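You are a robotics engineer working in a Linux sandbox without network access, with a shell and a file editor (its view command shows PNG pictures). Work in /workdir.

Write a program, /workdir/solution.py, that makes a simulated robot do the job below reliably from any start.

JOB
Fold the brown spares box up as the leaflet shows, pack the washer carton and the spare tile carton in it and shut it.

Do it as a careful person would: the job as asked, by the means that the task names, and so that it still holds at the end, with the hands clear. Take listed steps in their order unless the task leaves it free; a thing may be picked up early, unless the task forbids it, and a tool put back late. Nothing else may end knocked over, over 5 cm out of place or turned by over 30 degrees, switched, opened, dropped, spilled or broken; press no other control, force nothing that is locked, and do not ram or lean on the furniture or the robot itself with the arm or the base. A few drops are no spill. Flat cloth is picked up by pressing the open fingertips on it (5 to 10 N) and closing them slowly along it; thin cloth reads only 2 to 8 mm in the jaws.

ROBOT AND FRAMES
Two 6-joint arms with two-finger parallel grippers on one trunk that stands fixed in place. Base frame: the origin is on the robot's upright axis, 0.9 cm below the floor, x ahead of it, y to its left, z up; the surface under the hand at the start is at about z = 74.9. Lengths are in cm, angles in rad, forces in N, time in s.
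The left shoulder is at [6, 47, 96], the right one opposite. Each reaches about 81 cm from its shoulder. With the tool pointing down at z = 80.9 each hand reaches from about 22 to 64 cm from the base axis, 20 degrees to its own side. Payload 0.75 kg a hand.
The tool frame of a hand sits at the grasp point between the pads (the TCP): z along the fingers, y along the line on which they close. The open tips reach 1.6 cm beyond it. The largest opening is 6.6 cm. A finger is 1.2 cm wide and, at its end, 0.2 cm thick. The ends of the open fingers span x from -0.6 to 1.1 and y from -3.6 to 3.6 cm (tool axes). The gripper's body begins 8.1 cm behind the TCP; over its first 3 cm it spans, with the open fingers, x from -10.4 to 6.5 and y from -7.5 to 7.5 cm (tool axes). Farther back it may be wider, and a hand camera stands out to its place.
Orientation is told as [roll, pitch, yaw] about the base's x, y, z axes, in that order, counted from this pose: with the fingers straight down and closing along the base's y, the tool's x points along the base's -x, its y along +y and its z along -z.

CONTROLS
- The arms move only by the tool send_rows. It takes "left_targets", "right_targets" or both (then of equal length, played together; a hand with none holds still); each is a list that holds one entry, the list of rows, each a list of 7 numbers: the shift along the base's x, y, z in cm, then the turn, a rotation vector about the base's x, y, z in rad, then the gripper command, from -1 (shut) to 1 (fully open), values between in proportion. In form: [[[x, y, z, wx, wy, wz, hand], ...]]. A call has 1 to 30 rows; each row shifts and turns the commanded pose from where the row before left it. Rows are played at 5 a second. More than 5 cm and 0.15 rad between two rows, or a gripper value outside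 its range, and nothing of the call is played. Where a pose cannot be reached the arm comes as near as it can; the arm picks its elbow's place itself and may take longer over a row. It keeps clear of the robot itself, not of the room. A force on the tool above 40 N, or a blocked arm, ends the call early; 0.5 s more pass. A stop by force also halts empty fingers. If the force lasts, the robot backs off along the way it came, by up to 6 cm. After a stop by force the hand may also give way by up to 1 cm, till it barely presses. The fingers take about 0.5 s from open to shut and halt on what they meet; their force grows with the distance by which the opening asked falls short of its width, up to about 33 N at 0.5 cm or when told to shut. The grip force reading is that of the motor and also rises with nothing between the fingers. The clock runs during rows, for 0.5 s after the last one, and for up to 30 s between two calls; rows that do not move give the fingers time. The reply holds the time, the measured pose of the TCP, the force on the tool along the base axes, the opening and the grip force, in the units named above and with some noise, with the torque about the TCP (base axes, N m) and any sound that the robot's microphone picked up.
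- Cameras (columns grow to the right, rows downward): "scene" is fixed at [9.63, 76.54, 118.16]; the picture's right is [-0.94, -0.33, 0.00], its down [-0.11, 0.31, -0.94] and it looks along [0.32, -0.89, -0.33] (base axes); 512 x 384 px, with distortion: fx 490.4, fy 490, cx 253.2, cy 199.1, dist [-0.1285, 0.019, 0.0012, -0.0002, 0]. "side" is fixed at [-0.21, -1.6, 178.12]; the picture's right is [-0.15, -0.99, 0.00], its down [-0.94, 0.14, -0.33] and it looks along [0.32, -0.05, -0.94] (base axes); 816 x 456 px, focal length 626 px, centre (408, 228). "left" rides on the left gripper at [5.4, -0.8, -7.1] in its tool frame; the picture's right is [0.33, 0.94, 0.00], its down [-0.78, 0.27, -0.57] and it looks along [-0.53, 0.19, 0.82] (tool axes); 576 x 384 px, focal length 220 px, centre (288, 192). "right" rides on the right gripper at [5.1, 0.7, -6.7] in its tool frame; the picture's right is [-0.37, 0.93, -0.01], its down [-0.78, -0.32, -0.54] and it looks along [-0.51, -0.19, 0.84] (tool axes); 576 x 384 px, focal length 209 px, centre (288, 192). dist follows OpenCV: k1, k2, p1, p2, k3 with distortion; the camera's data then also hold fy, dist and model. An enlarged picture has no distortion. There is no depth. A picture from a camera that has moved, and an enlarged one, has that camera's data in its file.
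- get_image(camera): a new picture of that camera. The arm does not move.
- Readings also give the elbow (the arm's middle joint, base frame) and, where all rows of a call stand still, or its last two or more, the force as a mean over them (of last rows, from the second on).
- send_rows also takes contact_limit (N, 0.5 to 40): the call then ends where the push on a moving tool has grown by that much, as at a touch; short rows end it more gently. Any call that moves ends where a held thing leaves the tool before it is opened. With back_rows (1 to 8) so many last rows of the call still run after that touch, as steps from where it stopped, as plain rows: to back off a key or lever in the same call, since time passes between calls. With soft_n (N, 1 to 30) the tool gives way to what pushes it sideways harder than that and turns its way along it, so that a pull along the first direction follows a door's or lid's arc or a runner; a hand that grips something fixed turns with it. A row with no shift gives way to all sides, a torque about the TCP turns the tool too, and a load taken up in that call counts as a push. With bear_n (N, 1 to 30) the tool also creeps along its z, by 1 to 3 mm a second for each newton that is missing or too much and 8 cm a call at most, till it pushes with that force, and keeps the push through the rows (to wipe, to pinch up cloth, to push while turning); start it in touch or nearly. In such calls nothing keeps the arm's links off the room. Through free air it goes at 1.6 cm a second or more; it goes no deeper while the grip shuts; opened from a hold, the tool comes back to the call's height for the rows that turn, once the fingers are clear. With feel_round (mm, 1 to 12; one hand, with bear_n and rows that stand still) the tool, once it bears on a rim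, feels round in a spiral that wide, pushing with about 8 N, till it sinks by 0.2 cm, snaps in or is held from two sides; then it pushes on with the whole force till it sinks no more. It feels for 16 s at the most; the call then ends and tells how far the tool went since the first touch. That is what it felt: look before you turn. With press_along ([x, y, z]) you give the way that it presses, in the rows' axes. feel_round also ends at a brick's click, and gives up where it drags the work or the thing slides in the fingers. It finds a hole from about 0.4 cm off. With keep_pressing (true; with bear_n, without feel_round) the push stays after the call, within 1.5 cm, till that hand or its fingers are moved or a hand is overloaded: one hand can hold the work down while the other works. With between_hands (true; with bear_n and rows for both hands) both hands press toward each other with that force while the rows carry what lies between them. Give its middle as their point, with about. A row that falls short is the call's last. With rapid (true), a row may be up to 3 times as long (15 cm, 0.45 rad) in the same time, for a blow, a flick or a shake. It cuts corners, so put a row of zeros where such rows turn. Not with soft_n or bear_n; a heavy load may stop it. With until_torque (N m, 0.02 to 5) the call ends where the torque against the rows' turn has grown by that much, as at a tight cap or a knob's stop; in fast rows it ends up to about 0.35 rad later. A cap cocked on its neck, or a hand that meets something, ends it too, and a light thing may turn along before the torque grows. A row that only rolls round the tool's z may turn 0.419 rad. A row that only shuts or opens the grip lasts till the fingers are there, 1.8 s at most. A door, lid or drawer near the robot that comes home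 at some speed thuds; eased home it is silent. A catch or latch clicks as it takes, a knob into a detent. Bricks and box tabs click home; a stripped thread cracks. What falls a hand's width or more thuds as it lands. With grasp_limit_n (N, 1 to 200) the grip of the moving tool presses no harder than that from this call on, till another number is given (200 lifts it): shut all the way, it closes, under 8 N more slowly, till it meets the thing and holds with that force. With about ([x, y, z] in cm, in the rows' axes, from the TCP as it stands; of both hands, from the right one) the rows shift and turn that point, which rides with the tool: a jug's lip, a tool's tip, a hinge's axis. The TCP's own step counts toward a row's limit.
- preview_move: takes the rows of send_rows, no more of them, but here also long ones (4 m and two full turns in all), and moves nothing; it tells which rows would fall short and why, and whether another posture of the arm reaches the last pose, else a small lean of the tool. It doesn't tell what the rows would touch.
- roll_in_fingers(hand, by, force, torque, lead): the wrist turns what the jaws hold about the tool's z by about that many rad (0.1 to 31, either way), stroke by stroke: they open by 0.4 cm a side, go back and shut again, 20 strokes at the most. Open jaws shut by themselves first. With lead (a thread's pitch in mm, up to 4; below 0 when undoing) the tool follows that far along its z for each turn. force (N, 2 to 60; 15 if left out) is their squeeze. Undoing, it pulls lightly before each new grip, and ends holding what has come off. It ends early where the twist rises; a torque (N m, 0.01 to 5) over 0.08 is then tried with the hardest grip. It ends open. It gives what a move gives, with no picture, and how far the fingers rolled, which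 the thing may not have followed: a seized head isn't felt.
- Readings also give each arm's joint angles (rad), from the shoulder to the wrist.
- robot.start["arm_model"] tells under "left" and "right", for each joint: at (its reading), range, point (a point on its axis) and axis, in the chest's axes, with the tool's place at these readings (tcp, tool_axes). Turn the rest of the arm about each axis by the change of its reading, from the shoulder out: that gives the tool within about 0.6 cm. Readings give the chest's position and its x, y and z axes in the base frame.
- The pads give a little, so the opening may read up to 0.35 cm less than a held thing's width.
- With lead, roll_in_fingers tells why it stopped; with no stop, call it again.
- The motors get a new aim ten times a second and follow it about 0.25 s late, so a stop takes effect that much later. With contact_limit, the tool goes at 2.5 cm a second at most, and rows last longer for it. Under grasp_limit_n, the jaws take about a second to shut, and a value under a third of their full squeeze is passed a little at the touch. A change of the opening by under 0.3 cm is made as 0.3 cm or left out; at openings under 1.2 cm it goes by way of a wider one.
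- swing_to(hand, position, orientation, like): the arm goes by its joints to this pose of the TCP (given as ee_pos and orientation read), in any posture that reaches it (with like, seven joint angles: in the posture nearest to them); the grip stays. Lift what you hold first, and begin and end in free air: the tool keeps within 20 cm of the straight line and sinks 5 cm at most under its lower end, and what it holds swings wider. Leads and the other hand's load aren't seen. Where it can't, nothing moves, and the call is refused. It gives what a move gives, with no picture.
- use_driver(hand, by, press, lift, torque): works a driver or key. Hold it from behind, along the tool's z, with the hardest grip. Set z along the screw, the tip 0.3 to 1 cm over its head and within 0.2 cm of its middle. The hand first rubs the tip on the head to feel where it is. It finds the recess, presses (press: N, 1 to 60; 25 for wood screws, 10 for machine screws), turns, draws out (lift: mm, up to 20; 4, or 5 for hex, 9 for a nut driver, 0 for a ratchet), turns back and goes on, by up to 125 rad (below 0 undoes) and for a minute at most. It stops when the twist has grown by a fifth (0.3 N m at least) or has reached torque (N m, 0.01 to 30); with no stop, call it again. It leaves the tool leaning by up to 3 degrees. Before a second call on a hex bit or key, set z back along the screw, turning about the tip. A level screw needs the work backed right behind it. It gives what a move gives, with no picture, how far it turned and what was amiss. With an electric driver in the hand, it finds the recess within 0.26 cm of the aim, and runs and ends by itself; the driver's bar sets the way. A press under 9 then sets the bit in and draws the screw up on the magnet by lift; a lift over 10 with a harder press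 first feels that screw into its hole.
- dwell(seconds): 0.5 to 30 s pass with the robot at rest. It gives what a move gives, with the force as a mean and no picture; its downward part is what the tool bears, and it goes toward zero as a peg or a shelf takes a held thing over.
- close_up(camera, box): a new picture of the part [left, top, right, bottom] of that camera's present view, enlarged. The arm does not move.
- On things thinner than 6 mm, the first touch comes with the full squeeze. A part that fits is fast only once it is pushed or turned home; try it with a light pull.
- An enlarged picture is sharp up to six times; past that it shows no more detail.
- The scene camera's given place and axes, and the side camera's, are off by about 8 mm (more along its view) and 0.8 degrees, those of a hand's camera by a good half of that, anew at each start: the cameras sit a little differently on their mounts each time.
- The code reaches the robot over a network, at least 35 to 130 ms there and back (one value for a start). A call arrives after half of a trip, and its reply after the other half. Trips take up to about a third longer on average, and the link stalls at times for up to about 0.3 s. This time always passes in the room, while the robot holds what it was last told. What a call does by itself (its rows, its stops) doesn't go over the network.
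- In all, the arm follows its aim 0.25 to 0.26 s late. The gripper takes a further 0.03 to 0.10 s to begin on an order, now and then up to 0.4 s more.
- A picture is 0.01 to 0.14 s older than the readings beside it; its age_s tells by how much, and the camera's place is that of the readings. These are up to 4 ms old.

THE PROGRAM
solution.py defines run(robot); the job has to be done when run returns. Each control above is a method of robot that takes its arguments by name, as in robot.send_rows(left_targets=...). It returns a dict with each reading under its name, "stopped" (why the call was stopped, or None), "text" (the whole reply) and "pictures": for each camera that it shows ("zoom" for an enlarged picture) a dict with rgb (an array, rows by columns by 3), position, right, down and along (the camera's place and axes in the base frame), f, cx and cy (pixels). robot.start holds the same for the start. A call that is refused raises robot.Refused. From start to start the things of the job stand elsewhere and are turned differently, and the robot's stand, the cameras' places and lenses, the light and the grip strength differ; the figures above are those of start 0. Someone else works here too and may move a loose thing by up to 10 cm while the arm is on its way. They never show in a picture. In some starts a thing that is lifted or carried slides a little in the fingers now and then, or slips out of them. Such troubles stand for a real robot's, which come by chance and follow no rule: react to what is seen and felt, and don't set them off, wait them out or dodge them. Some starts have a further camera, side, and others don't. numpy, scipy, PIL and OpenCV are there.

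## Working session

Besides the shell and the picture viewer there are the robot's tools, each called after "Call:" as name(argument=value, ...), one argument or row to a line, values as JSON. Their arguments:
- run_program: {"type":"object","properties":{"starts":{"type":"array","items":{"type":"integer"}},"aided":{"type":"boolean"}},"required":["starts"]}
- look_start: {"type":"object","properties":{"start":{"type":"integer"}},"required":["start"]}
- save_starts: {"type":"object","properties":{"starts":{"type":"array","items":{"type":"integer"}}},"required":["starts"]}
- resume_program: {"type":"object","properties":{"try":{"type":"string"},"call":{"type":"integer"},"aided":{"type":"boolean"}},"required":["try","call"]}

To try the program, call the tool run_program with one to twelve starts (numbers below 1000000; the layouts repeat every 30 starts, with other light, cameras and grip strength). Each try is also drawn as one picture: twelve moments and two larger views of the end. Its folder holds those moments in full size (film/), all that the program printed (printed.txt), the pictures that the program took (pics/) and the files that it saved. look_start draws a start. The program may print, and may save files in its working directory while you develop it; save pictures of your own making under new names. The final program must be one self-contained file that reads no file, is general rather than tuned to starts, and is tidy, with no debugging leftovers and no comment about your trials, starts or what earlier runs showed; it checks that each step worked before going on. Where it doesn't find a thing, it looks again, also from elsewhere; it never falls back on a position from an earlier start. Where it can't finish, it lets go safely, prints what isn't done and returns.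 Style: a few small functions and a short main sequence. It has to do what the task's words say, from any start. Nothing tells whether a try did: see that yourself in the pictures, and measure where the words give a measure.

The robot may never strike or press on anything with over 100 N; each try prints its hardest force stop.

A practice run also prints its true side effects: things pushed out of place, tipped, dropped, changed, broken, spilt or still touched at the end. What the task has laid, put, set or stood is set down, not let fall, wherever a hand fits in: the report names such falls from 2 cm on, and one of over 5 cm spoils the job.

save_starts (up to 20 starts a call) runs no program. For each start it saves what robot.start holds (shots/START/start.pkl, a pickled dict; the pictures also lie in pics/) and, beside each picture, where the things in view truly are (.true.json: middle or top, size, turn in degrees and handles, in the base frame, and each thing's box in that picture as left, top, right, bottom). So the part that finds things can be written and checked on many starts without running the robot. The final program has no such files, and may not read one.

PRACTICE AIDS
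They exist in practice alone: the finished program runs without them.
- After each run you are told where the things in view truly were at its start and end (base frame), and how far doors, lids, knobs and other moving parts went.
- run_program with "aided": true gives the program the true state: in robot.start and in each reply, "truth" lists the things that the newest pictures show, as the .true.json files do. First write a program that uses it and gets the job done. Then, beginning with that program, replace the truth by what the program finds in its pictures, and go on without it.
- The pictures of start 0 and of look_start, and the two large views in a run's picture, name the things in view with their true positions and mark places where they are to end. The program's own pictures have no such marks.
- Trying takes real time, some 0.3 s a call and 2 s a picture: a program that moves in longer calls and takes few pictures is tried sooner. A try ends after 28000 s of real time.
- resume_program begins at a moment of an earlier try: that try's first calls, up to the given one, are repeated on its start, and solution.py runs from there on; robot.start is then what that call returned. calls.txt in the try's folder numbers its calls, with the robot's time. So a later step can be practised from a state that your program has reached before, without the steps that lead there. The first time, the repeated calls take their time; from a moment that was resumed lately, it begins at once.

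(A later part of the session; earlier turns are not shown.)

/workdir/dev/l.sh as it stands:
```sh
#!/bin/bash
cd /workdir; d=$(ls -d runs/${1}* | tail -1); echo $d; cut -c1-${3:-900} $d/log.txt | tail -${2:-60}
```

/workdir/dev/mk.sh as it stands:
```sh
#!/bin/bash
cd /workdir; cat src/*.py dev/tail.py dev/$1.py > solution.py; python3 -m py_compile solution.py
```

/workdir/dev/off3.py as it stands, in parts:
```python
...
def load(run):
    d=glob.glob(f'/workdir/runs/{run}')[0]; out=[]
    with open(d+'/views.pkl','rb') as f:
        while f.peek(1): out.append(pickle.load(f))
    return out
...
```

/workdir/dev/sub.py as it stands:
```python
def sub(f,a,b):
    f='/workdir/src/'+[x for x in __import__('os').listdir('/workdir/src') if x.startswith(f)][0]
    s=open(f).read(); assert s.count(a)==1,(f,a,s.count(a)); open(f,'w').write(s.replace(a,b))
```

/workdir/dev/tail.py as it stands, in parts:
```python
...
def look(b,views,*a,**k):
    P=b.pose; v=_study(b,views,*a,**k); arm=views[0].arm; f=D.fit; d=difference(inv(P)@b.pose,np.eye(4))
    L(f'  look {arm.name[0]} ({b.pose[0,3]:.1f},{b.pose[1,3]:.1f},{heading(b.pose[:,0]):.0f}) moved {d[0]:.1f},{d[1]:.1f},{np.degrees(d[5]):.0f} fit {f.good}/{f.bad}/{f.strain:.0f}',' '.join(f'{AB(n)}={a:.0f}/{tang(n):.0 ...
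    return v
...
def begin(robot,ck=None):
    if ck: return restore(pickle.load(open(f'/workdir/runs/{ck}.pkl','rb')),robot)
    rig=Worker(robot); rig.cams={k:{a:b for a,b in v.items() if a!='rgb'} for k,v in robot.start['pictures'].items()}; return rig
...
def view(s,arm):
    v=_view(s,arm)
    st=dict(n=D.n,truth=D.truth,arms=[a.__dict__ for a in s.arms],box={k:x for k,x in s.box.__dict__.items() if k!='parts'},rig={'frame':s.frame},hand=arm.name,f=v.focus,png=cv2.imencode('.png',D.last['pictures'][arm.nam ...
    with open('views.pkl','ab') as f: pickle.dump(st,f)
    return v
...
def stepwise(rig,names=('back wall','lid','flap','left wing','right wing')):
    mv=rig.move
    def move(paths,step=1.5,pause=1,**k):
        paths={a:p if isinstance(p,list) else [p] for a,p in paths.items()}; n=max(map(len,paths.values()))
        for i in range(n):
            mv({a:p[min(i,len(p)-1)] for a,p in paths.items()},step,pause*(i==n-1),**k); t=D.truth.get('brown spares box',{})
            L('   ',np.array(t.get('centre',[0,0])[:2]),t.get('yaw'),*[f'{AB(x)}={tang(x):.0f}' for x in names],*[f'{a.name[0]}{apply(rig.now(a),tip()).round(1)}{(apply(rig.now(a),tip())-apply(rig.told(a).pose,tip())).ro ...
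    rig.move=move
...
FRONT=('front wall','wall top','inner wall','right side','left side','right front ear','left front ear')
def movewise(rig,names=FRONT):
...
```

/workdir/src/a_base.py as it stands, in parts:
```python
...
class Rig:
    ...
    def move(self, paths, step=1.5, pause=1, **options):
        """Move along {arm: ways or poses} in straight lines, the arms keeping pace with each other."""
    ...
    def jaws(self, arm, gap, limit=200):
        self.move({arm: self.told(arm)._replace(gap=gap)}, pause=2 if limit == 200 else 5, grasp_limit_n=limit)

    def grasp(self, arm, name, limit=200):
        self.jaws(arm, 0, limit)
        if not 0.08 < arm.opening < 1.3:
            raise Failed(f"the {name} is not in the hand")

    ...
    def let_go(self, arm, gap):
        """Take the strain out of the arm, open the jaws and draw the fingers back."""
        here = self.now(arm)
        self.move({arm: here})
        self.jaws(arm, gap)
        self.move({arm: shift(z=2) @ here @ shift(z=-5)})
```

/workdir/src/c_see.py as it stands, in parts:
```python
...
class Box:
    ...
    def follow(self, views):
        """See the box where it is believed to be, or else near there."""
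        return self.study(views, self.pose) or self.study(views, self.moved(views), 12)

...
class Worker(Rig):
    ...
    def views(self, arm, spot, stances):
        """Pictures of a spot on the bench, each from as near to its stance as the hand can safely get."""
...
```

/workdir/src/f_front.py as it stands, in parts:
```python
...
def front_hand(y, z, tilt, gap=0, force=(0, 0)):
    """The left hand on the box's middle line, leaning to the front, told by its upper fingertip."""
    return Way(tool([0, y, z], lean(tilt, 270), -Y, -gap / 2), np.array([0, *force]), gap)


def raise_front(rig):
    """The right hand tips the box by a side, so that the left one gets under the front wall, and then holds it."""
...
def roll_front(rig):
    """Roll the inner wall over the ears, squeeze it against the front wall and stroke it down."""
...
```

```bash
cd /workdir && awk '/^def front_hand/{f=1} /the lid/&&f&&/-----/{exit} f' runs/077_start61/solution.py; for d in runs/077_* runs/076_*; do echo == $d; awk '/CK fold_ears/{f=1} f{print; n++} /CK fold_front/||n>9{exit}' $d/log.txt | grep -E 'jaws l|click|CK fold_front|lock' | cut -c1-130; done
```

```text
def front_hand(y, z, tilt, gap=0, force=(0, 0)):
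    """The left hand on the box's middle line, leaning to the front, told by its upper fingertip."""
    return Way(tool([0, y, z], lean(tilt, 270), -Y, -gap / 2), np.array([0, *force]), gap)


def raise_front(rig):
    """The right hand tips the box by a side, so that the left one gets under the front wall, and then holds it."""
    left, right = rig.arms
    grip = tool([7.65, 0.5, 1.6], lean(35, 90), X)
    tipped = [turn(-X, angle, 6.65 * Y) @ grip for angle in (9, 18)]
    rig.swing(left, front_hand(-18, 7, 42).pose, 0)
    rig.swing(right, shift(0.5, 0, 5) @ grip, 4)
    rig.move({right: [shift(0.5) @ grip, grip]})
    rig.grasp(right, "right side", 18)
    rig.move({right: tipped})
    rig.move({left: [front_hand(-17.5, 2, 42), front_hand(-13.5, 1.2, 42)]})
    rig.move({right: [tipped[0], grip, Way(grip, -14 * Z)]}, 0.5)
    rig.move({left: [front_hand(-10, 2.5, 42, 0, (1, 1)), front_hand(-7, 3.5, 42, 0, (3, 0))]}, 0.6)


def roll_front(rig):
    """Roll the inner wall over the ears, squeeze it against the front wall and push it down."""
    left = rig.left
    rig.move({left: front_hand(-6.8, 8.3, 40, 4.8, (2, 0))}, 0.6)
    rig.move({left: [front_hand(-4.4, 7.7, 35, 4.8, (3, -1)), front_hand(-2.9, 6, 30, 4.8, (2, -3)),
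                     front_hand(-2.6, 4.85, 22, 4.6, (1, -4))]}, 0.5)
    rig.move({left: [front_hand(-2.9, 3.1, 10, 4, (0, -3)), front_hand(-2.9, 1.5, 0, 4, (0, -2)),
                     front_hand(-2.9, 0.45, 0, 4, (-1, -1))]}, 0.4)
    rig.move({left: [front_hand(-5.2, 0.45, 0, 1.6), front_hand(-5.8, 0.45, 0, 1)]}, 0.3)
    rig.jaws(left, 0)
    rig.move({left: Way(rig.now(left), -15 * Z)}, pause=3)
    rig.let_go(left, 4)


def lock_front(rig):
    """Press on the wall's top till the tabs click into their slots."""
    top = tool([0, -6.15, 4.85], lean(10, 270), -X)
    rig.swing(rig.left, shift(z=3) @ top, 3)
    rig.move({rig.left: shift(z=0.45) @ top})
    for force in (6, 12, 18, 26):
        rig.move({rig.left: Way(top, -force * Z)}, pause=3)
    rig.move({rig.left: shift(z=4) @ top})


def fold_front(rig):
    for _ in tries(4, "the front wall does not lock"):
        slide(rig)
        rig.frame, rig.heard = rig.box.pose, ""
        for name in ("front wall", "wall top", "inner wall"):
            rig.box.expect(name, 50)
        raise_front(rig)
        roll_front(rig)
        lock_front(rig)
        rig.retire(rig.left)
        rig.let_go(rig.right, 3)
        locked = rig.heard.count("click") > 1
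        for name in LOCKED if locked else ():
            rig.box.expect(name, LOCKED[name], 1)
        rig.look(rig.left)
        if locked:
            return


# ---------------------------------------------------------------- the back wall, the wings and the flap

WINGS = {"right wing": 9.7, "left wing": -9.7}
FRONT_GRIP = tool([0, -6.3, 1.3], -Z, -Y)


def tipped(angle):
    return shift(z=angle / 50) @ turn(X, angle, -6.8 * Y)


def tip_box(rig, angle):
    """The left hand takes the box by its front wall, moves it clear for the lid's work and tips it."""
    rig.frame = rig.box.pose
    rig.swing(rig.left, shift(z=6) @ FRONT_GRIP, 4)
    rig.move({rig.left: FRONT_GRIP})
    rig.grasp(rig.left, "front wall")
    rig.frame = rig.box.pose = rig.bench() @ shift(y=3) @ WORKPLACE
    rig.move({rig.left: [shift(z=0.2) @ FRONT_GRIP, tipped(angle / 2) @ FRONT_GRIP, tipped(angle) @ FRONT_GRIP]})


def lid_grip(y, back, name="lid", angle=0):
    """The right hand astride the lid, a wing or the flap from the far end, with the back wall at an angle."""
    return folded({"back wall": back, name: angle})[name] @ tool([WINGS.get(name, 0), y, CARD / 2], -Y, Z)


def raise_back(rig):
    """Fold the back wall up by the lid, and let it sink to where it stands by itself."""
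    left, right = rig.arms
    back = rig.box.folds["back wall"]
    tilt = max(0, 26 - back)
    rig.retire(right)
    tip_box(rig, tilt)
    box = rig.now(left) @ inv(FRONT_GRIP)
    rig.swing(right, box @ lid_grip(30, back - 3), OPEN)
    rig.move({right: box @ lid_grip(20.5, back - 3)})
    rig.grasp(right, "lid")
    rig.box.expect("back wall", 40)
    shares = np.linspace(0.1, 1, 10)
    tilts = tilt * np.maximum(0, 1 - 2 * shares)
    rig.move({left: [Way(tipped(tilt - 3 * share) @ FRONT_GRIP, -8 * Z * (tilt == 0)) for tilt, share in zip(tilts, shares)],
              right: [tipped(tilt) @ lid_grip(20.5, back + share * (88 - back)) for tilt, share in zip(tilts, shares)]})
    rig.move({right: [lid_grip(20.5, angle) for angle in (72, 56, 42)]})


def start_wing(rig, name):
    right = rig.right
    rig.jaws(right, OPEN)
    rig.move({right: lid_grip(19.3, 42, name)}, 2)
    rig.grasp(right, name)
    rig.move({right: [lid_grip(19.3, 42, name, angle) for angle in (20, 40, 60, 80, 80, 80, 40)]})
    rig.box.expect(name, 37, 2)
    rig.jaws(right, 5.5)
    rig.move({right: [lid_grip(19.3, 42, name, 10), lid_grip(20, 42)]}, 2)


def fold_flap(rig):
    """Bend the flap square while the lid goes down to the bench, so that the hand stays upright."""
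    right = rig.right
    rig.jaws(right, 1.5)
    rig.move({right: lid_grip(24.7, 42)})
    rig.grasp(right, "flap")
    rig.move({right: [Way(lid_grip(24.7, 50 - angle / 2, "flap", angle), 2 * Y) for angle in range(20, 101, 20)]}, 0.7)
    rig.wait(6)
    rig.box.expect("flap", 56, 3)
    rig.box.expect("back wall", 7, 4)
    rig.let_go(right, 5)


def fold_lid(rig):
    if rig.box.folds["flap"] < 20:
        raise_back(rig)
        for name in WINGS:
            if rig.box.folds[name] < 20:
                start_wing(rig, name)
        fold_flap(rig)
        rig.let_go(rig.left, 3)
        rig.look(rig.right, 11 * Y)
    for name in WINGS:
        for attempt in tries(5, f"the {name} does not stay in"):
            if rig.box.folds[name] > 90 - attempt / 2:
                break
            pinch_fold(rig, rig.right, name, 3.65, 164 + 3 * attempt, 36)
            rig.box.expect("back wall", 5, 4)
            rig.look(rig.right, 11 * Y)


# ---------------------------------------------------------------- packing

def stow(rig, arm, grip, place, side):
    """Carry the held carton over the front wall and set it down in one half of the box."""
    box = inv(rig.frame) @ rig.box.pose
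    paths = [[shift(z=2.8) @ place @ grip] + [box @ shift(3.1 * side, y, z) @ turn(Z, yaw) @ grip
                                               for y, z in ((-13, 6), (0.4, 6), (0.4, 2), (0.4, CARD))] for yaw in (90, -90)]
    path = min(paths, key=lambda path: norm(difference(path[0], path[1])[3:]) - 4 * follows(rig, arm, path))
    if apart(place, box @ shift(y=-22)) > 8:
        rig.move({arm: shift(z=6) @ place @ grip})
    rig.move({arm: path[1:-1]}, 2)
    if arm.opening > 1:
        rig.move({arm: path[-1]}, 0.6)
    rig.let_go(arm, arm.opening + 0.8)


def pack(rig):
    for _ in tries(8, "the cartons could not be packed"):
        places = find_cartons(rig)
        if not rig.box.follow(rig.surveys[rig.left]):
            rig.find_box()
        corners = {name: apply(inv(rig.box.pose) @ place, CARTON)[:, :2] for name, place in places.items()}
        loose = [name for name in CARTONS if (abs(corners[name] - [0, 0.5]) > [6.7, 5.7]).any()]
        if not loose:
            return
        held = pick(rig, loose, places)
        if held:
            stow(rig, *held, 1 if any(corners[name][:, 0].mean() < 0 for name in CARTONS if name not in loose) else -1)


# ---------------------------------------------------------------- shutting

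def back_hand(y, z, tilt, gap=0, force=(0, 0)):
    """The right hand on the box's middle line, leaning to the back, told by its upper fingertip."""
    return Way(tool([0, y, z], lean(tilt, 90), -Y, gap / 2 + 0.1), np.array([0, *force]), gap)


def cradle(slope, force):
    """One finger keeps the back wall upright while the other holds the lid down at a slope."""
    top = 6.65 + 4.8j - 5.3 / polar(slope) + 0.15 * polar(slope).imag
    span = top - (6.8 + 3.2j)
    return back_hand(top.real, top.imag, 180 - np.angle(span, deg=True), abs(span) - 0.1, force)


def flap_finger(slope, angle, force=(0, 0), off=0):
    """The left hand's upper finger on the outside of the flap."""
    _, y, z = apply(folded({"back wall": 90, "lid": 90 - slope, "flap": angle})["flap"], [0, 26.4, -off])
    return front_hand(y - 0.1, z - 0.17, 58, 2.75, force)


def peek(rig):
    """Look at the box from the front while the right hand keeps its hold, and give the lid's slope."""
    for back in tries(3, "the box is not to be seen from the front"):
        rig.swing(rig.left, shift(5) @ front_hand(-13 - 2 * back, 10 + 2 * back, 50).pose, OPEN)
        if rig.box.follow([rig.view(rig.left)]):
            rig.frame = rig.box.pose
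            return 180 - rig.box.folds["back wall"] - rig.box.folds["lid"]


def come_near(rig, way):
    """Bring the right hand behind a way, unless it is near it already."""
    if norm(difference(rig.now(rig.right), way.pose)) > 10:
        rig.swing(rig.right, way.pose @ shift(z=-7), way.gap)


def lift_lid(rig):
    """Tip the box, so that the right hand gets under the lid."""
    left, right = rig.arms
    rig.retire(right)
    tip_box(rig, 14)
    rig.box.expect("back wall", 40)
    rig.swing(right, back_hand(28, 11, 42).pose, 0)
    rig.move({right: [back_hand(25, 6, 42), back_hand(19.5, 4.8, 42)]})
    rig.move({left: FRONT_GRIP, right: back_hand(15.5, 4.8, 48)}, 0.5)
    rig.let_go(left, 3)


def lower_lid(rig):
    """The left hand holds the front wall's top corner between its fingertips while the right one brings the lid over and its wings in."""
    left, right = rig.arms
    ways = [back_hand(9, 8.3, 52, 3, (-1, 0.3)), back_hand(4.9, 8.25, 52, 6.5, (-1.8, -0.9)),
            cradle(43, (-3, -1)), cradle(28, (-2, -2)), cradle(28, (0, -3))]
    holds = [front_hand(-5.6, 4.8, 58, 2, (push, -12)) for push in (1, 2, 3, 2, 0)]
    come_near(rig, ways[0])
    peek(rig)
    rig.swing(left, front_hand(-8, 5.8, 58).pose, 2)
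    rig.move({left: [front_hand(-5.6, 5.3, 58, 2), holds[-1]._replace(force=ZERO), holds[-1]]}, 0.4)
    rig.move({left: holds, right: ways}, 0.6)
    rig.box.expect("back wall", 90.5, 0.5)
    rig.box.expect("lid", 58)
    rig.box.expect("flap", 56, 5)
    rig.move({left: [shift(0, y, z) @ rig.now(left) for y, z in ((0, 0), (-1, 1.5), (-7, 2.5))]}, 0.7)
    if peek(rig) > 38:
        raise Failed("the lid has not come down")


def tuck_flap(rig):
    """Push the flap in over the front wall, the lower finger meeting the wall as a gauge, and lower the lid."""
    left, right = rig.arms
    told = 20
    for _ in range(4):
        rig.move({right: cradle(told, (0, -1.5))}, 0.3)
        rig.box.expect("lid", 68)
        slope = peek(rig)
        if abs(slope - 21.5) < 1.3:
            break
        told += np.clip(21.5 - slope, -4, 4)
    angle, held = rig.box.folds["flap"], rig.told(right)
    rig.swing(left, flap_finger(slope, angle, off=1.5).pose, 2.75)
    rig.move({left: flap_finger(slope, angle)}, 0.5)
    for angle, push in ((70, 1), (86, 2), (94, 2.5), (102, 3)):
        rig.move({left: flap_finger(slope, angle, (push, -0.7)), right: held._replace(force=held.force - push * Y)}, 0.3)
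    rig.move({left: front_hand(-5.35, 5.85, 58, 2.75, (6, 0)), right: held._replace(force=held.force - 6 * Y)}, 0.3)
    for z, slope in ((5.45, 16), (5.15, 13), (4.85, 10)):
        rig.move({left: front_hand(-5.35, z, 58, 2.75, (5, -1)), right: cradle(slope, (-5, -2))}, 0.3)
    rig.move({left: front_hand(-5.35, 5.05, 58, 2.75), right: cradle(8, (0, -2))}, 0.3)
    rig.move({left: front_hand(-7.5, 6.6, 58, 2.75)})
    rig.box.expect("back wall", 88.5, 1)
    rig.box.expect("lid", 83, 2)
    rig.box.expect("flap", 90)
    peek(rig)


def press_lid(rig, slope):
    way = cradle(slope, (0, -6))
    come_near(rig, way)
    rig.move({rig.right: way}, 0.3, pause=3)
    rig.let_go(rig.right, way.gap)
    rig.box.expect("back wall", 87.5, 1)
    rig.box.expect("lid", 92)


def shut(rig):
    if rig.box.folds["back wall"] + rig.box.folds["lid"] < 105:
        lift_lid(rig)
    if rig.box.folds["back wall"] + rig.box.folds["lid"] < 168:
        lower_lid(rig)
        for _ in tries(4, "the flap does not go in"):
            tuck_flap(rig)
            if rig.box.folds["flap"] > TUCKED:
                break
    for attempt in tries(3, "the lid does not stay shut"):
        press_lid(rig, -3 * attempt)
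        if peek(rig) < 2.5:
            break
    rig.retire(*rig.arms)


# ---------------------------------------------------------------- the job

STEPS = [("finding the box", get_bearings), ("making room", clear_workplace), ("folding the sides up", fold_sides),
         ("folding the ears in", fold_ears), ("locking the front wall", fold_front),
         ("folding the back wall, wings and flap", fold_lid), ("packing the cartons", pack), ("shutting the lid", shut)]


def carry_out(rig, step):
    """Do a step; when it goes wrong, let go, look and start it again. Gives what went wrong last, or None."""
    for attempt in range(4):
        try:
            if attempt and step is not get_bearings:
                rig.look(rig.right)
            return step(rig)
        except (Failed, rig.robot.Refused) as error:
            trouble = str(error)
            rig.release()
    return trouble


def run(robot):
    rig = Worker(robot)
    for done, (_, step) in enumerate(STEPS):
        trouble = carry_out(rig, step)
        if trouble:
            print(f"Not done: {'; '.join(name for name, _ in STEPS[done:])} ({trouble}).")
            return
    print("The box is folded, packed and shut.")
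# ---- development aids
import sys,pickle,time,functools,traceback
from PIL import Image
np.set_printoptions(precision=2,suppress=True,linewidth=200)
TN=lambda n:'brown spares box '+{'flap':'lid flap','left wing':'left lid wing','right wing':'right lid wing'}.get(n,n)
AB=lambda n:''.join(w[0] for w in n.split()).upper()
class D: n=0; truth={}; t=0; t0=time.time(); log=None; k=0; r=None; o=[]; shown={}; verbose=False; watch=None
def L(*a):
    if D.log is None: D.log=open('log.txt','w')
    if D.o: print('    bear',*D.o,file=D.log); D.o=[]
    print(D.n,*a,file=D.log,flush=True)
_call=Rig.call
def call(s,c,**k):
    r=_call(s,c,**k); D.n+=1; D.t=r.get('time',D.t)
    if 'time' in r: D.r=r
    D.last=r
    if r.get('truth'): D.truth={t['name']:t for t in r['truth']}
    for key in r:
        if 'reach' in key or key=='heard' or key=='stopped' and r[key]: L('  !!',key,str(r[key])[:110])
    return r
Rig.call=call
def tang(n): return D.truth.get(TN(n),{}).get('now',np.nan)
def tall(): return ' '.join(f'{AB(n)}={tang(n):.0f}' for n in PANELS if abs(tang(n))>.5)
def draw(box,v):
    a=v.rgb.astype(np.uint8).copy(); seen=inv(v.camera())@box.pose
    for c in box.shape():
        p=apply(seen,c)
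        if p[:,2].min()>1: cv2.polylines(a,[np.int32(v.pixels(p)*16)],True,(0,255,255),1,cv2.LINE_AA,4)
    return a
def snap(rig,name,cams=('scene',),at=(0,3,3),size=16):
    ims=[]
    for cam in cams:
        if cam in('left','right'): im=rig.call('get_image',camera=cam)['pictures'][cam]['rgb']
        else:
            c=rig.cams[cam]; d=apply(rig.box.pose,at)-c['position']; z=d@c['along']; u=c['cx']+c['f']*(d@c['right'])/z; v=c['cy']+c['f']*(d@c['down'])/z; w=size*c['f']/z
            im=rig.call('close_up',camera=cam,box=[u-w,v-w*.75,u+w,v+w*.75])['pictures']['zoom']['rgb']
            if cam=='side': im=im[:,104:712]
        ims.append(cv2.resize(im,(512,384),interpolation=cv2.INTER_AREA))
    Image.fromarray(np.hstack(ims)).save(f'snap_{D.n:04d}_{name}.png')
_fit=Box.fit
def fit(s,views,reach):
    f=_fit(s,views,reach); D.fit=f
    if not sound(f): L('  unsound',views[0].arm.name,len(views),f.good,f.bad,round(f.strain))
    return f
Box.fit=fit
_study=Box.study
def look(b,views,*a,**k):
    P=b.pose; v=_study(b,views,*a,**k); arm=views[0].arm; f=D.fit; d=difference(inv(P)@b.pose,np.eye(4))
    L(f'  look {arm.name[0]} ({b.pose[0,3]:.1f},{b.pose[1,3]:.1f},{heading(b.pose[:,0]):.0f}) moved {d[0]:.1f},{d[1]:.1f},{np.degrees(d[5]):.0f} fit {f.good}/{f.bad}/{f.strain:.0f}',' '.join(f'{AB(n)}={a:.0f}/{tang(n):.0f}' for n,a in b.folds.items() if abs(a-D.shown.get(n,(0,0))[0])>2.5 or abs(tang(n)-D.shown.get(n,(0,0))[1])>2.5 if not D.shown.update({n:(a,tang(n))})))
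    return v
Box.study=look
def traced(f):
    @functools.wraps(f)
    def g(*a,**k):
        L(f.__name__,*[x.name if isinstance(x,Arm) else round(x,1) if isinstance(x,float) else x for x in a if isinstance(x,(str,int,float,Arm))],f't={D.t:.0f}/{time.time()-D.t0:.0f}')
        D.watch=([x for x in a if isinstance(x,str) and x in PANELS]+[None])[0]
        return f(*a,**k)
    return g
for _n in 'pick set_aside prise pinch_fold route fold_ear raise_front roll_front lock_front raise_back start_wing fold_flap stow lift_lid lower_lid tuck_flap press_lid'.split():
    if _n in globals(): globals()[_n]=traced(globals()[_n])
_jaws=Rig.jaws
def jaws(s,arm,gap,limit=200):
    _jaws(s,arm,gap,limit)
    if limit<200 or gap==0: L('  jaws',arm.name[0],gap,limit,'->',arm.opening,D.r[arm.name+'_gripper_force'],s.frame[:3,:3].T@D.r[arm.name+'_ft_force'],apply(s.now(arm),tip())-apply(s.told(arm).pose,tip()))
Rig.jaws=jaws
_bear=Rig.bear
def bear(s,arm,ways,force,step=1.5,**k):
    for w in ways:
        _bear(s,arm,[w],force,step,**k); e=apply(s.now(arm),tip())-apply(s.told(arm).pose,tip())
        if D.verbose: D.o.append(f'{-arm.force[2]:.0f}/{arm.felt[2]:.0f}/{e[0]:.1f}/{arm.opening:.1f}/{D.r[arm.name+"_gripper_force"]:.0f}'+(f'/{tang(D.watch):.0f}' if D.watch else ''))
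Rig.bear=bear
def mark(rig,name):
    st=dict(n=D.n,truth=D.truth,arms=[a.__dict__ for a in rig.arms],box={k:v for k,v in rig.box.__dict__.items() if k!='parts'},rig={k:v for k,v in rig.__dict__.items() if k not in('robot','arms','left','right','box','surveys','move')})
    pickle.dump(st,open(f'ck_{name}.pkl','wb')); L('CK',name,tall(),f't={D.t:.0f}/{time.time()-D.t0:.0f}')
def restore(st,robot=None):
    rig=Worker.__new__(Worker); rig.__dict__.update(st['rig']); rig.robot=robot; rig.arms=rig.left,rig.right=Arm.__new__(Arm),Arm.__new__(Arm)
    for a,d in zip(rig.arms,st['arms']): a.__dict__.update(d)
    rig.box=Box(rig.arms); rig.box.__dict__.update(st['box']); rig.surveys={a:[] for a in rig.arms}; D.n=st['n']; D.truth=st['truth']; return rig
def begin(robot,ck=None):
    if ck: return restore(pickle.load(open(f'/workdir/runs/{ck}.pkl','rb')),robot)
    rig=Worker(robot); rig.cams={k:{a:b for a,b in v.items() if a!='rgb'} for k,v in robot.start['pictures'].items()}; return rig
_view=Worker.view
def view(s,arm):
    v=_view(s,arm)
    st=dict(n=D.n,truth=D.truth,arms=[a.__dict__ for a in s.arms],box={k:x for k,x in s.box.__dict__.items() if k!='parts'},rig={'frame':s.frame},hand=arm.name,f=v.focus,png=cv2.imencode('.png',D.last['pictures'][arm.name]['rgb'])[1])
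    with open('views.pkl','ab') as f: pickle.dump(st,f)
    return v
Worker.view=view
def run(robot):
    try: go(robot)
    except Exception as e: L(' < '.join(f'{x.name}:{x.lineno}' for x in traceback.extract_tb(e.__traceback__)[::-1]),repr(e)[:200]); print('FAILED')
    L('END',tall(),f't={D.t:.0f}/{time.time()-D.t0:.0f}')
def stepwise(rig):
    mv=rig.move
    def move(paths,step=1.5,pause=1,**k):
        paths={a:p if isinstance(p,list) else [p] for a,p in paths.items()}; n=max(map(len,paths.values()))
        for i in range(n):
            mv({a:p[min(i,len(p)-1)] for a,p in paths.items()},step,pause*(i==n-1),**k); t=D.truth.get('brown spares box',{})
            L('   ',np.array(t.get('centre',[0,0])[:2]),t.get('yaw'),*[f'{AB(x)}={tang(x):.0f}' for x in ('back wall','lid','flap','left wing','right wing')],*[f'{a.name[0]}{apply(rig.now(a),tip()).round(1)}{(apply(rig.now(a),tip())-apply(rig.told(a).pose,tip())).round(1)}{(rig.frame[:3,:3].T@a.felt).round()}' for a in paths])
    rig.move=move
_release=Worker.release
def release(s):
    e=sys.exc_info()[1]; L('TROUBLE',' < '.join(x.name for x in traceback.extract_tb(e.__traceback__)[::-1] if len(x.name)>1),str(e)[:90],tall()); _release(s)
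Worker.release=release
def steps(rig,first=0,last=8):
    for _,step in STEPS[first:last]:
        t=carry_out(rig,step); mark(rig,step.__name__)
        if t: return L('GAVE UP',t)
def go(robot): steps(begin(robot))
== runs/077_start61
453   !! heard click, click
453   jaws l 0 200 -> 0.84 22.3 [-1.22  2.64 -4.4 ] [0.03 0.27 0.58]
457 lock_front t=1287/1012
480 CK fold_front FW=89 WT=80 IW=98 RS=91 LS=89 RFE=90 LFE=90 RBE=85 LBE=81 t=1356/1075
== runs/077_start68
522   jaws l 0 200 -> 0.82 31.9 [-0.79  2.4  -4.8 ] [-0.08  0.14  0.49]
526 lock_front t=1405/1136
530   !! heard click, click
550 CK fold_front FW=89 WT=81 IW=98 RS=90 LS=89 RFE=90 LFE=90 RBE=85 LBE=81 t=1475/1201
== runs/077_start76
472   jaws l 0 200 -> 0.84 18.3 [-1.55  5.32 -1.7 ] [ 0.22  0.24 -0.12]
476 lock_front t=1275/1031
== runs/077_start79
542   jaws l 0 200 -> 0.84 22.0 [1.72 1.98 0.  ] [0.12 0.11 0.37]
546 lock_front t=1411/1134
550   !! heard click, click
569 CK fold_front FW=89 WT=82 IW=97 RS=90 LS=89 RFE=90 LFE=90 RBE=85 LBE=82 t=1480/1196
== runs/077_start80
487   jaws l 0 200 -> 0.81 31.6 [-0.23  2.71 -5.9 ] [0.03 0.15 0.43]
491 lock_front t=1292/1062
495   !! heard click, click
515 CK fold_front FW=89 WT=81 IW=98 RS=90 LS=89 RFE=90 LFE=90 RBE=87 LBE=82 RW=1 t=1362/1128
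== runs/077_start82
488   jaws l 0 200 -> 0.84 20.3 [-1.4   3.54 -0.  ] [0.12 0.22 0.38]
492 lock_front t=1364/1068
496   !! heard click, click
515 CK fold_front FW=89 WT=81 IW=98 RS=90 LS=89 RFE=90 LFE=90 RBE=86 LBE=83 RW=1 t=1433/1130
== runs/077_start85
665   jaws l 0 200 -> 0.84 31.1 [-0.77  5.11  0.5 ] [0.07 0.37 0.29]
669 lock_front t=1786/1407
672   !! heard click, click
695 CK fold_front FW=89 WT=80 IW=98 RS=90 LS=89 RFE=90 LFE=90 RBE=87 LBE=83 t=1860/1469
== runs/077_start87
499   jaws l 0 200 -> 0.83 26.5 [-0.   2.5 -0.1] [-0.28  0.19  0.88]
503 lock_front t=1379/1076
508   !! heard click, click
527 CK fold_front FW=89 WT=81 IW=98 RS=91 LS=89 RFE=90 LFE=90 RBE=86 LBE=83 RW=1 t=1448/1140
== runs/077_start88
510   jaws l 0 200 -> 0.84 32.5 [-1.89  2.81  0.5 ] [-0.2   0.29  0.9 ]
511   !! heard click, click
514 lock_front t=1389/1113
537 CK fold_front FW=89 WT=81 IW=98 RS=90 LS=89 RFE=90 LFE=90 RBE=85 LBE=82 RW=1 t=1459/1178
== runs/076_start31
== runs/076_start34
608   jaws l 0 200 -> 0.82 33.4 [ 0.05  3.9  -3.8 ] [0.05 0.09 0.44]
612 lock_front t=1754/1381
616   !! heard click, click
635 CK fold_front FW=89 WT=82 IW=97 RS=89 LS=89 RFE=90 LFE=90 RBE=86 LBE=81 RW=1 t=1824/1435
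== runs/076_start38
== runs/076_start40
495   jaws l 0 200 -> 0.84 26.6 [-1.33  4.29  0.4 ] [0.12 0.2  0.48]
499 lock_front t=1286/1146
503   !! heard click, click
523 CK fold_front FW=89 WT=80 IW=98 RS=91 LS=89 RFE=90 LFE=90 RBE=84 LBE=82 t=1355/1199
== runs/076_start48
== runs/076_start55
== runs/076_start57
== runs/076_start58
```

```bash
cd /workdir && python3 - <<'E'
exec(open('dev/sub.py').read())
s=open('src/f_front.py').read()
a=s.index('def roll_front'); b=s.index('def lock_front')
new='''def roll_front(rig):
    """Roll the inner wall over the ears and squeeze it against the front wall."""
    left = rig.left
    rig.move({left: [front_hand(-2.9, 6, 30, 4.8, (2, -3)), front_hand(-2.6, 4.85, 22, 4.6, (1, -4))]}, 0.5)
    rig.move({left: [front_hand(-2.9, 3.1, 10, 4, (0, -3)), front_hand(-2.9, 1.5, 0, 4, (0, -2)),
                     front_hand(-2.9, 0.45, 0, 4, (-1, -1))]}, 0.4)
    rig.move({left: [front_hand(-5.2, 0.45, 0, 1.6), front_hand(-5.8, 0.45, 0, 1)]}, 0.3)
    rig.grasp(left, "front wall")


def stroke_front(rig):
    """Stroke the inner wall down with a light grip, so that its tabs go into their slots."""
    for limit in (6, 3, 9, 3):
        if "click" not in rig.heard:
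            rig.move({rig.left: [front_hand(-5.55, 0.5, 0, 1.4), front_hand(-5.55, 2.2, 0, 1.4)]}, 0.3)
            rig.jaws(rig.left, 0, limit)
            rig.move({rig.left: front_hand(-6.25, 1, 0, 0, (0, -16))}, 0.2)
    rig.let_go(rig.left, 4)


'''
s=s[:a]+new+s[b:]
s=s.replace("            roll_front(rig)\n","            roll_front(rig)\n            stroke_front(rig)\n")
open('src/f_front.py','w').write(s)
E
cat > dev/g31.py <<'E'
def go(robot):
    rig=begin(robot,open('/workdir/dev/ck').read().strip()+'/ck_fold_ears'); left=rig.left
    rig.frame=rig.box.pose
    raise_front(rig); movewise(rig,FRONT[:3]+FRONT[5:])
    roll_front(rig); stroke_front(rig)
E
echo 087_start101 > dev/ck; dev/mk.sh g31
```

```text
(no output)
```

Call:
resume_program(
  try="087_start101",
  call=466,
  aided=true,
)

```text
start 101: the program ran to its end; ended at 1299 s after 22 calls; force stops 0; side effects: spares box right side is still touched; picture: runs/088_start101/film.png
truly, at the start (base frame, cm): brown spares box middle [36.8, -7.2, 74.1], turned -114.0 degrees; washer carton middle [36.9, 13.8, 74.9], turned -116.0 degrees; brown spares box inside top [36.9, -7.3, 74.3], turned -114.0 degrees; spare tile carton middle [48.3, 8.0, 74.9], turned -40.0 degrees; brown spares box right back ear middle [40.9, -19.8, 74.1], turned to 0.0 degrees (shut 90.0, open 0.0); brown spares box right side middle [32.8, -16.3, 74.1], turned to -0.0 degrees (shut 90.0, open 0.0); brown spares box back wall middle [45.0, -10.8, 74.1], turned to -0.0 degrees (shut 90.0, open 0.0); brown spares box right lid wing middle [49.3, -22.4, 74.1], turned to 0.0 degrees (shut 90.0, open 0.0); brown spares box right front ear middle [24.4, -12.6, 74.1], turned to -0.0 degrees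 (shut 90.0, open 0.0); brown spares box lid middle [52.7, -14.1, 74.1], turned to -0.0 degrees (shut 90.0, open 0.0); brown spares box front wall middle [28.6, -3.6, 74.1], turned to -0.0 degrees (shut 90.0, open 0.0); brown spares box left front ear middle [32.3, 5.6, 74.1], turned to -0.0 degrees (shut 90.0, open 0.0); brown spares box wall top middle [26.2, -2.6, 74.1], turned to -0.0 degrees (shut 90.0, open 0.0); brown spares box left side middle [40.7, 1.9, 74.1], turned to -0.0 degrees (shut 90.0, open 0.0); brown spares box left back ear middle [48.9, -1.7, 74.1], turned to 0.0 degrees (shut 90.0, open 0.0); brown spares box inner wall middle [23.9, -1.5, 74.1], turned to -0.0 degrees (shut 90.0, open 0.0)
truly, at the end (base frame, cm): brown spares box middle [35.7, 0.5, 74.2], turned 180.0 degrees; washer carton middle [34.4, 28.3, 74.9], turned -103.0 degrees; brown spares box inside top [35.7, 0.3, 74.3], turned 180.0 degrees; spare tile carton middle [41.8, 26.6, 74.9], turned -28.0 degrees; brown spares box right side middle [28.0, 0.5, 76.4], turned to 89.1 degrees (shut 90.0, open 0.0); brown spares box right back ear middle [30.5, -6.0, 76.4], turned to 85.7 degrees (shut 90.0, open 0.0); brown spares box wall top middle [35.8, 6.8, 78.8], turned to 80.2 degrees (shut 90.0, open 0.0); brown spares box right front ear middle [30.9, 6.8, 76.5], turned to 89.6 degrees (shut 90.0, open 0.0); brown spares box inner wall middle [35.8, 6.4, 76.6], turned to 98.8 degrees (shut 90.0, open 0.0); brown spares box front wall middle [35.8, 7.2, 76.5], turned to 89.4 degrees (shut 90.0, open 0.0); brown spares box left front ear middle [40.6, 6.8, 76.5], turned to 89.6 degrees (shut 90.0, open 0.0); brown spares box back wall middle [35.7, -8.4, 74.2], turned to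 0.2 degrees (shut 90.0, open 0.0); brown spares box left side middle [43.4, 0.4, 76.4], turned to 88.7 degrees (shut 90.0, open 0.0); brown spares box left back ear middle [40.9, -6.2, 76.4], turned to 83.2 degrees (shut 90.0, open 0.0); brown spares box right lid wing middle [26.8, -17.1, 74.2], turned to 0.8 degrees (shut 90.0, open 0.0); brown spares box lid middle [35.6, -16.8, 74.2], turned to 0.0 degrees (shut 90.0, open 0.0)
truly, parts that move: brown spares box right back ear turns from 90 (shut) to 0 (open) degrees: 0 at the start, 0 to 144.5 on the way, 85.7 at the end; brown spares box right side turns from 90 (shut) to 0 (open) degrees: -0 at the start, -0 to 133 on the way, 89.1 at the end; brown spares box back wall turns from 90 (shut) to 0 (open) degrees: -0 at the start, -0.6 to 12 on the way, 0.2 at the end; brown spares box right lid wing turns from 90 (shut) to 0 (open) degrees: 0 at the start, 0 to 0.8 on the way, 0.8 at the end; brown spares box right front ear turns from 90 (shut) to 0 (open) degrees: -0 at the start, -0 to 141.2 on the way, 89.6 at the end; brown spares box lid turns from 90 (shut) to 0 (open) degrees: -0 at the start, -0.1 to 4.1 on the way, 0 at the end; brown spares box front wall turns from 90 (shut) to 0 (open) degrees: -0 at the start, -0 to 91 on the way, 89.4 at the end; brown spares box left front ear turns from 90 (shut) to 0 (open) degrees: -0 at the start, -12.2 to 139.3 on the way, 89.6 at the end
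```

```bash
cd /workdir && dev/l.sh 088 40 170
```

```text
runs/088_start101
466 raise_front t=0/765
473   jaws r 0 18 -> 0.22 17.0 [1.83 3.89 1.3 ] [ 0.2  -0.17 -0.16]
477 roll_front t=1279/804
478     [35.4  0.5 74.1] 179.0 FW=91 WT=74 IW=18 RFE=98 LFE=99 l[ 0.  -4.9  3.9][ 0.  -0.1 -0.1][ 2. -5.  4.] 4.5
479     [35.4  0.5 74.1] 179.0 FW=90 WT=98 IW=41 RFE=92 LFE=91 l[ 0.2 -4.7  0.5][0.2 0.2 0.1][ 3. -1.  3.] 4.06
480   !! stopped stopped in row 7 (left hand): the held thing left the tool; the commanded pose is now the measured one
481     [35.5  0.6 74.2] 180.0 FW=90 WT=77 IW=103 RFE=90 LFE=90 l[-0.1 -6.1  0.6][-0.1  0.2  0.1][-2.  4. -4.] 0.87
482     [35.5  0.6 74.2] 180.0 FW=90 WT=77 IW=103 RFE=90 LFE=90 l[-0.1 -6.1  0.6][-0.1  0.2  0.1][-2.  4. -0.] 0.81
482   jaws l 0 200 -> 0.81 33.2 [-2.17  3.52 -0.2 ] [-0.13  0.17  0.15]
483     [35.5  0.6 74.2] 180.0 FW=90 WT=77 IW=101 RFE=90 LFE=90 l[-0.4 -5.9  2.5][-0.4  0.3  0.3][-1. -0. -3.] 1.43
484     [35.6  0.5 74.2] 179.0 FW=90 WT=78 IW=102 RFE=90 LFE=90 l[-0.5 -6.1  2.5][-0.5  0.2  0.3][-0. -1.  1.] 0.9
484   jaws l 0 6 -> 0.9 12.1 [-0.11 -1.2   0.6 ] [-0.54  0.2   0.28]
485   !! heard click, click
485     [35.6  0.4 74.2] 179.0 FW=90 WT=81 IW=100 RFE=90 LFE=90 l[-0.6 -6.   2.1][-0.6  0.2  1.1][ 0. -0. 20.] 0.93
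486     [35.8  0.3 74.3] 178.0 FW=90 WT=81 IW=100 RFE=90 LFE=90 l[-0.9 -5.8  2.2][-0.2  0.2  0.1][ 2. -3.  0.] 0.9
487     [35.7  0.5 74.2] 180.0 FW=89 WT=80 IW=99 RFE=90 LFE=90 l[-1.  -5.5  2.6][-0.4  0.5  0.5][-0.  1. -2.] 4.0
488     [35.7  0.5 74.2] 180.0 FW=89 WT=80 IW=99 RFE=90 LFE=90 l[-1.  -5.6  9.7][-0.5  0.5  0.6][-0.  1. -1.] 4.0
488 END FW=89 WT=80 IW=99 RS=89 LS=89 RFE=90 LFE=90 RBE=86 LBE=83 RW=1 t=1299/837
```

```bash
cd /workdir && echo 077_start76 > dev/ck
```

```text
(no output)
```

Call:
resume_program(
  try="077_start76",
  call=456,
  aided=true,
)

```text
start 76: the program ran to its end; ended at 1272 s after 19 calls; force stops 0; side effects: spares box right side is still touched; picture: runs/089_start76/film.png
truly, at the start (base frame, cm): brown spares box middle [34.0, -18.8, 73.5], turned -99.0 degrees; washer carton middle [44.6, 6.2, 74.4], turned 121.0 degrees; brown spares box inside top [34.2, -18.8, 73.7], turned -99.0 degrees; spare tile carton middle [27.3, -1.2, 74.4], turned 142.0 degrees; valve housing middle [38.0, -43.2, 76.7], turned -55.0 degrees; brown spares box right lid wing middle [50.0, -30.4, 73.5], turned to 0.0 degrees (shut 90.0, open 0.0); brown spares box right back ear middle [41.2, -30.0, 73.5], turned to 0.0 degrees (shut 90.0, open 0.0); plunger tube middle [45.2, -51.6, 77.7], turned -106.0 degrees; brown spares box lid middle [51.1, -21.6, 73.5], turned to -0.0 degrees (shut 90.0, open 0.0); brown spares box back wall middle [42.8, -20.2, 73.5], turned to -0.0 degrees (shut 90.0, open 0.0); brown spares box right side middle [32.4, -28.6, 73.5], turned to -0.0 degrees (shut 90.0, open 0.0); brown spares box lid flap middle [58.9, -22.8, 73.5], turned to 0.0 degrees (shut 90.0, open 0.0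); brown spares box left front ear middle [26.5, -7.6, 73.5], turned to -0.0 degrees (shut 90.0, open 0.0); ring weight middle [36.6, -53.3, 74.0], turned -79.0 degrees; brown spares box left lid wing middle [52.8, -12.8, 73.5], turned to 0.0 degrees (shut 90.0, open 0.0); brown spares box left side middle [35.6, -9.0, 73.5], turned to -0.0 degrees (shut 90.0, open 0.0)
truly, at the end (base frame, cm): brown spares box middle [34.3, 1.7, 73.6], turned -179.0 degrees; washer carton middle [34.4, 28.7, 74.4], turned 135.0 degrees; brown spares box inside top [34.3, 1.5, 73.7], turned -179.0 degrees; spare tile carton middle [40.4, 35.2, 74.4], turned -170.0 degrees; brown spares box right side middle [26.6, 1.6, 75.8], turned to 89.5 degrees (shut 90.0, open 0.0); brown spares box wall top middle [34.2, 8.1, 78.1], turned to 80.3 degrees (shut 90.0, open 0.0); brown spares box right back ear middle [29.2, -4.8, 75.8], turned to 86.4 degrees (shut 90.0, open 0.0); brown spares box inner wall middle [34.2, 7.7, 76.0], turned to 98.6 degrees (shut 90.0, open 0.0); brown spares box front wall middle [34.2, 8.4, 75.8], turned to 89.4 degrees (shut 90.0, open 0.0); brown spares box right front ear middle [29.4, 8.0, 75.9], turned to 89.6 degrees (shut 90.0, open 0.0); brown spares box left front ear middle [39.0, 8.1, 75.9], turned to 89.6 degrees (shut 90.0, open 0.0); brown spares box back wall middle [34.4, -7.2, 73.5], turned to 0.0 degrees (shut 90.0, open 0.0); brown spares box left side middle [42.0, 1.8, 75.8], turned to 88.9 degrees (shut 90.0, open 0.0); brown spares box left back ear middle [39.5, -4.9, 75.8], turned to 82.1 degrees (shut 90.0, open 0.0); brown spares box right lid wing middle [25.6, -16.0, 73.6], turned to 0.6 degrees (shut 90.0, open 0.0); brown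 spares box lid middle [34.5, -15.6, 73.5], turned to 0.1 degrees (shut 90.0, open 0.0)
truly, parts that move: brown spares box right lid wing turns from 90 (shut) to 0 (open) degrees: 0 at the start, 0 to 0.6 on the way, 0.6 at the end; brown spares box right back ear turns from 90 (shut) to 0 (open) degrees: 0 at the start, 0 to 86.6 on the way, 86.4 at the end; brown spares box lid turns from 90 (shut) to 0 (open) degrees: -0 at the start, -0.1 to 3.4 on the way, 0.1 at the end; brown spares box back wall turns from 90 (shut) to 0 (open) degrees: -0 at the start, -0 to 14 on the way, 0 at the end; brown spares box right side turns from 90 (shut) to 0 (open) degrees: -0 at the start, -0 to 90.1 on the way, 89.5 at the end; brown spares box lid flap turns from 90 (shut) to 0 (open) degrees: 0 at the start, 0 to 0 on the way, 0 at the end; brown spares box left front ear turns from 90 (shut) to 0 (open) degrees: -0 at the start, -0 to 99 on the way, 89.6 at the end; brown spares box left lid wing turns from 90 (shut) to 0 (open) degrees: 0 at the start, 0 to 0 on the way, 0 at the end
```

```bash
cd /workdir && dev/l.sh 089 40 170
```

```text
runs/089_start76
456 raise_front t=0/0
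463   jaws r 0 18 -> 0.2 22.5 [2.02 1.78 2.3 ] [-0.05  0.07 -0.19]
467 roll_front t=1257/37
468     [34.3  1.5 73.5] 179.0 FW=91 WT=79 IW=14 RFE=97 LFE=99 l[ 0.  -4.7  3.9][ 0.  -0.  -0.1][ 2. -4.  5.] 4.48
469     [34.3  1.5 73.5] 180.0 FW=90 WT=98 IW=42 RFE=90 LFE=90 l[ 0.  -4.6  0.6][0.  0.3 0.1][ 1. -0.  2.] 4.06
470   !! stopped stopped in row 7 (left hand): the held thing left the tool; the commanded pose is now the measured one
471     [34.2  1.7 73.6] -179.0 FW=90 WT=79 IW=100 RFE=90 LFE=90 l[ 0.  -6.   0.7][0.  0.3 0.2][-2.  4. -2.] 1.28
472   !! heard click, click
472     [34.2  1.8 73.6] -179.0 FW=90 WT=80 IW=100 RFE=90 LFE=90 l[-0.  -6.1  0.7][-0.   0.2  0.3][0. 0. 0.] 0.84
472   jaws l 0 200 -> 0.84 23.0 [0.3 0.2 0.4] [-0.04  0.22  0.29]
473     [34.3  1.7 73.6] -179.0 FW=90 WT=80 IW=100 RFE=90 LFE=90 l[-0.1 -6.   0.8][-0.1  0.   0. ][-1.  1. -1.] 0.84
474     [34.3  1.7 73.6] -179.0 FW=89 WT=80 IW=99 RFE=90 LFE=90 l[-0.2 -5.9  1.1][-0.2  0.2  0.4][ 0. -1. -2.] 4.04
475     [34.3  1.7 73.6] -179.0 FW=89 WT=80 IW=99 RFE=90 LFE=90 l[-0.4 -5.6  8.1][-0.4  0.5  0.4][-1. -0. -2.] 4.04
475 END FW=89 WT=80 IW=99 RS=90 LS=89 RFE=90 LFE=90 RBE=86 LBE=82 RW=1 t=1272/57
```

```bash
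cd /workdir && for s in 101 108 114; do echo == $s; awk '/CK fold_ears/{f=1} f{n++} n>9{print}' runs/087_start$s/log.txt | grep -vE 'jaws r|held thing' | uniq -f3 | cut -c1-190 | head -24; done
```

```text
== 101
525 roll_front t=1422/1175
530   jaws l 0 10 -> 3.13 12.0 [-1.28 10.59 -9.6 ] [ 0.86  0.43 -1.16]
534 lock_front t=1441/1206
559   look l (35.3,1.5,-180) moved 0.4,-0.3,1 fit 295/49/2 FW=40/41 IW=52/66
559 raise_front t=1511/1270
572   !! stopped stopped in row 9 (left hand): the force on the tool passed its limit at 40 N (the readings are from after the 
572 TROUBLE play < move < roll_front < fold_front < carry_out stopped in row 9 (left hand): the force on the tool passed its limit at 40 N (the readings FW=91 WT=37 IW=62 RS=89 LS=82 RFE=100
593   look r (35.4,1.0,180) moved -0.2,0.5,-0 fit 313/5/5 FW=51/52 WT=48/37 IW=51/62
593 raise_front t=1620/1364
608   jaws l 0 10 -> 3.35 10.8 [-2.01  9.3  -6.8 ] [ 0.97  0.59 -1.  ]
612 lock_front t=1678/1427
635   look l (35.1,1.1,-180) moved 0.3,-0.1,0 fit 286/48/1 FW=40/41 WT=54/40 IW=52/66
635 raise_front t=1746/1486
651   jaws l 0 10 -> 3.38 10.8 [ -0.19   9.9  -10.1 ] [ 1.4   0.79 -1.01]
655 lock_front t=1812/1549
678   look l (34.9,1.2,-179) moved 0.2,-0.1,1 fit 291/45/1 
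678 raise_front t=1879/1601
691   !! stopped stopped in row 9 (left hand): the force on the tool passed its limit at 40 N (the readings are from after the 
691 TROUBLE play < move < roll_front < fold_front < carry_out stopped in row 9 (left hand): the force on the tool passed its limit at 40 N (the readings FW=91 WT=37 IW=62 RS=88 LS=82 RFE=100
713   look r (35.5,0.8,179) moved -0.5,0.4,-1 fit 314/8/3 FW=51/52 WT=48/37 IW=50/62
713 raise_front t=1991/1678
728   jaws l 0 10 -> 3.53 10.9 [-1.31  7.88 -8.7 ] [ 0.77  0.5  -0.92]
732 lock_front t=2047/1730
756   look l (35.1,1.1,180) moved 0.4,-0.3,1 fit 311/46/2 FW=41/42 WT=54/39 IW=51/66
== 108
521 roll_front t=1440/1216
526   jaws l 0 10 -> 2.91 10.4 [ -1.56   9.96 -10.1 ] [ 0.86  0.3  -0.9 ]
530 lock_front t=1459/1247
551   look l (34.1,1.4,-177) moved 0.7,-0.2,1 fit 236/10/3 FW=41/41 WT=61/47 IW=52/68 RBE=88/82
551 route t=1525/1309
569   look r (35.6,1.2,-180) moved -0.1,-0.2,0 fit 211/1/1 
569 raise_front t=1587/1353
583   !! stopped stopped in row 10 (left hand): the force on the tool passed its limit at 41 N (the readings are from after the
583 TROUBLE play < move < roll_front < fold_front < carry_out stopped in row 10 (left hand): the force on the tool passed its limit at 41 N (the reading FW=91 WT=36 IW=62 RS=89 LS=81 RFE=101
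604   look r (35.7,0.8,180) moved -0.1,0.4,-1 fit 211/9/1 FW=51/52 WT=50/38 IW=50/62
604 raise_front t=1692/1444
620   jaws l 0 10 -> 3.02 12.0 [-1.8  2.  -7.5] [ 0.08  0.07 -0.3 ]
624 lock_front t=1750/1505
627   !! stopped stopped in row 5 (left hand): the arm was blocked; the commanded pose is now the measured one
627 TROUBLE play < catch_up < swing < lock_front < fold_front < carry_out stopped in row 5 (left hand): the arm was blocked; the commanded pose is now the measured  FW=56 WT=13 IW=6 BW=18 L=
649   unsound right 3 110 97 1
649   unsound right 3 105 88 2
649   unsound right 3 97 75 2
649   unsound right 3 105 78 3
649   unsound right 3 115 65 2
649   unsound right 3 117 58 3
649   unsound right 3 118 56 4
649   look r (35.7,0.8,180) moved 0.0,0.0,-0 fit 118/56/4 FW=50/41 WT=50/27 IW=50/24 BW=0/5 LS=80/78 RBE=88/87
649   unsound right 3 120 139 0
== 114
523 roll_front t=1475/1217
525   !! stopped stopped in row 9 (left hand): the force on the tool passed its limit at 40 N (the readings are from after the 
525 TROUBLE play < move < roll_front < fold_front < carry_out stopped in row 9 (left hand): the force on the tool passed its limit at 40 N (the readings FW=91 WT=48 IW=48 RS=90 LS=83 RFE=106
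544   look r (36.3,1.5,179) moved -0.1,0.3,-1 fit 266/7/11 FW=54/52 WT=50/51 IW=46/46
544 raise_front t=1535/1271
559   jaws l 0 10 -> 2.38 10.0 [  0.37   6.01 -10.9 ] [ 0.68  0.2  -1.16]
563 lock_front t=1590/1337
588   look l (35.8,1.3,179) moved 0.5,0.2,1 fit 259/9/6 FW=22/16 WT=53/45 IW=52/65
588 raise_front t=1660/1404
604   jaws l 0 10 -> 0.0 12.9 [-0.22  1.8  -1.6 ] [-0.02 -0.13 -0.28]
608 lock_front t=1724/1465
630   unsound left 3 213 71 9
630   look l (35.6,1.2,179) moved 0.2,0.1,-0 fit 222/31/3 FW=-0/15 WT=50/34 IW=49/54 RFE=95/81
630 raise_front t=1791/1520
646   jaws l 0 10 -> 0.0 4.2 [-0.01  0.3  -1.9 ] [ 0.07 -0.08 -0.08]
650 lock_front t=1855/1576
671   unsound left 3 209 75 8
671   look l (35.6,0.8,178) moved 0.1,0.4,-1 fit 218/26/2 WT=46/33
671 raise_front t=1920/1628
687   jaws l 0 10 -> 0.0 7.6 [-1.12  3.57 -2.5 ] [-0.2   0.02  0.01]
691 lock_front t=1984/1681
714   unsound left 3 124 106 1
714   unsound left 3 146 52 1
714   unsound left 3 144 51 1
```

```bash
cd /workdir && cat > dev/mkck.py <<'E'
import sys,pickle
run,n=sys.argv[1],int(sys.argv[2])
ck=pickle.load(open(f'runs/{run}/ck_get_bearings.pkl','rb'))
f=open(f'runs/{run}/views.pkl','rb')
while True:
    st=pickle.load(f)
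    if st['n']>=n: break
print(st['n']); st['rig']={**ck['rig'],**st['rig']}; del st['png']
pickle.dump(st,open(f'runs/{run}/ck_{n}.pkl','wb'))
E
python3 dev/mkck.py 087_start101 514
cat > dev/g32.py <<'E'
def go(robot):
    rig=begin(robot,'087_start101/ck_514'); left=rig.left
    rig.box.follow([rig.view(left)]); rig.look(left)
    raise_front(rig); stepwise(rig,FRONT)
    roll_front(rig); stroke_front(rig)
E
dev/mk.sh g32
```

```text
514
```

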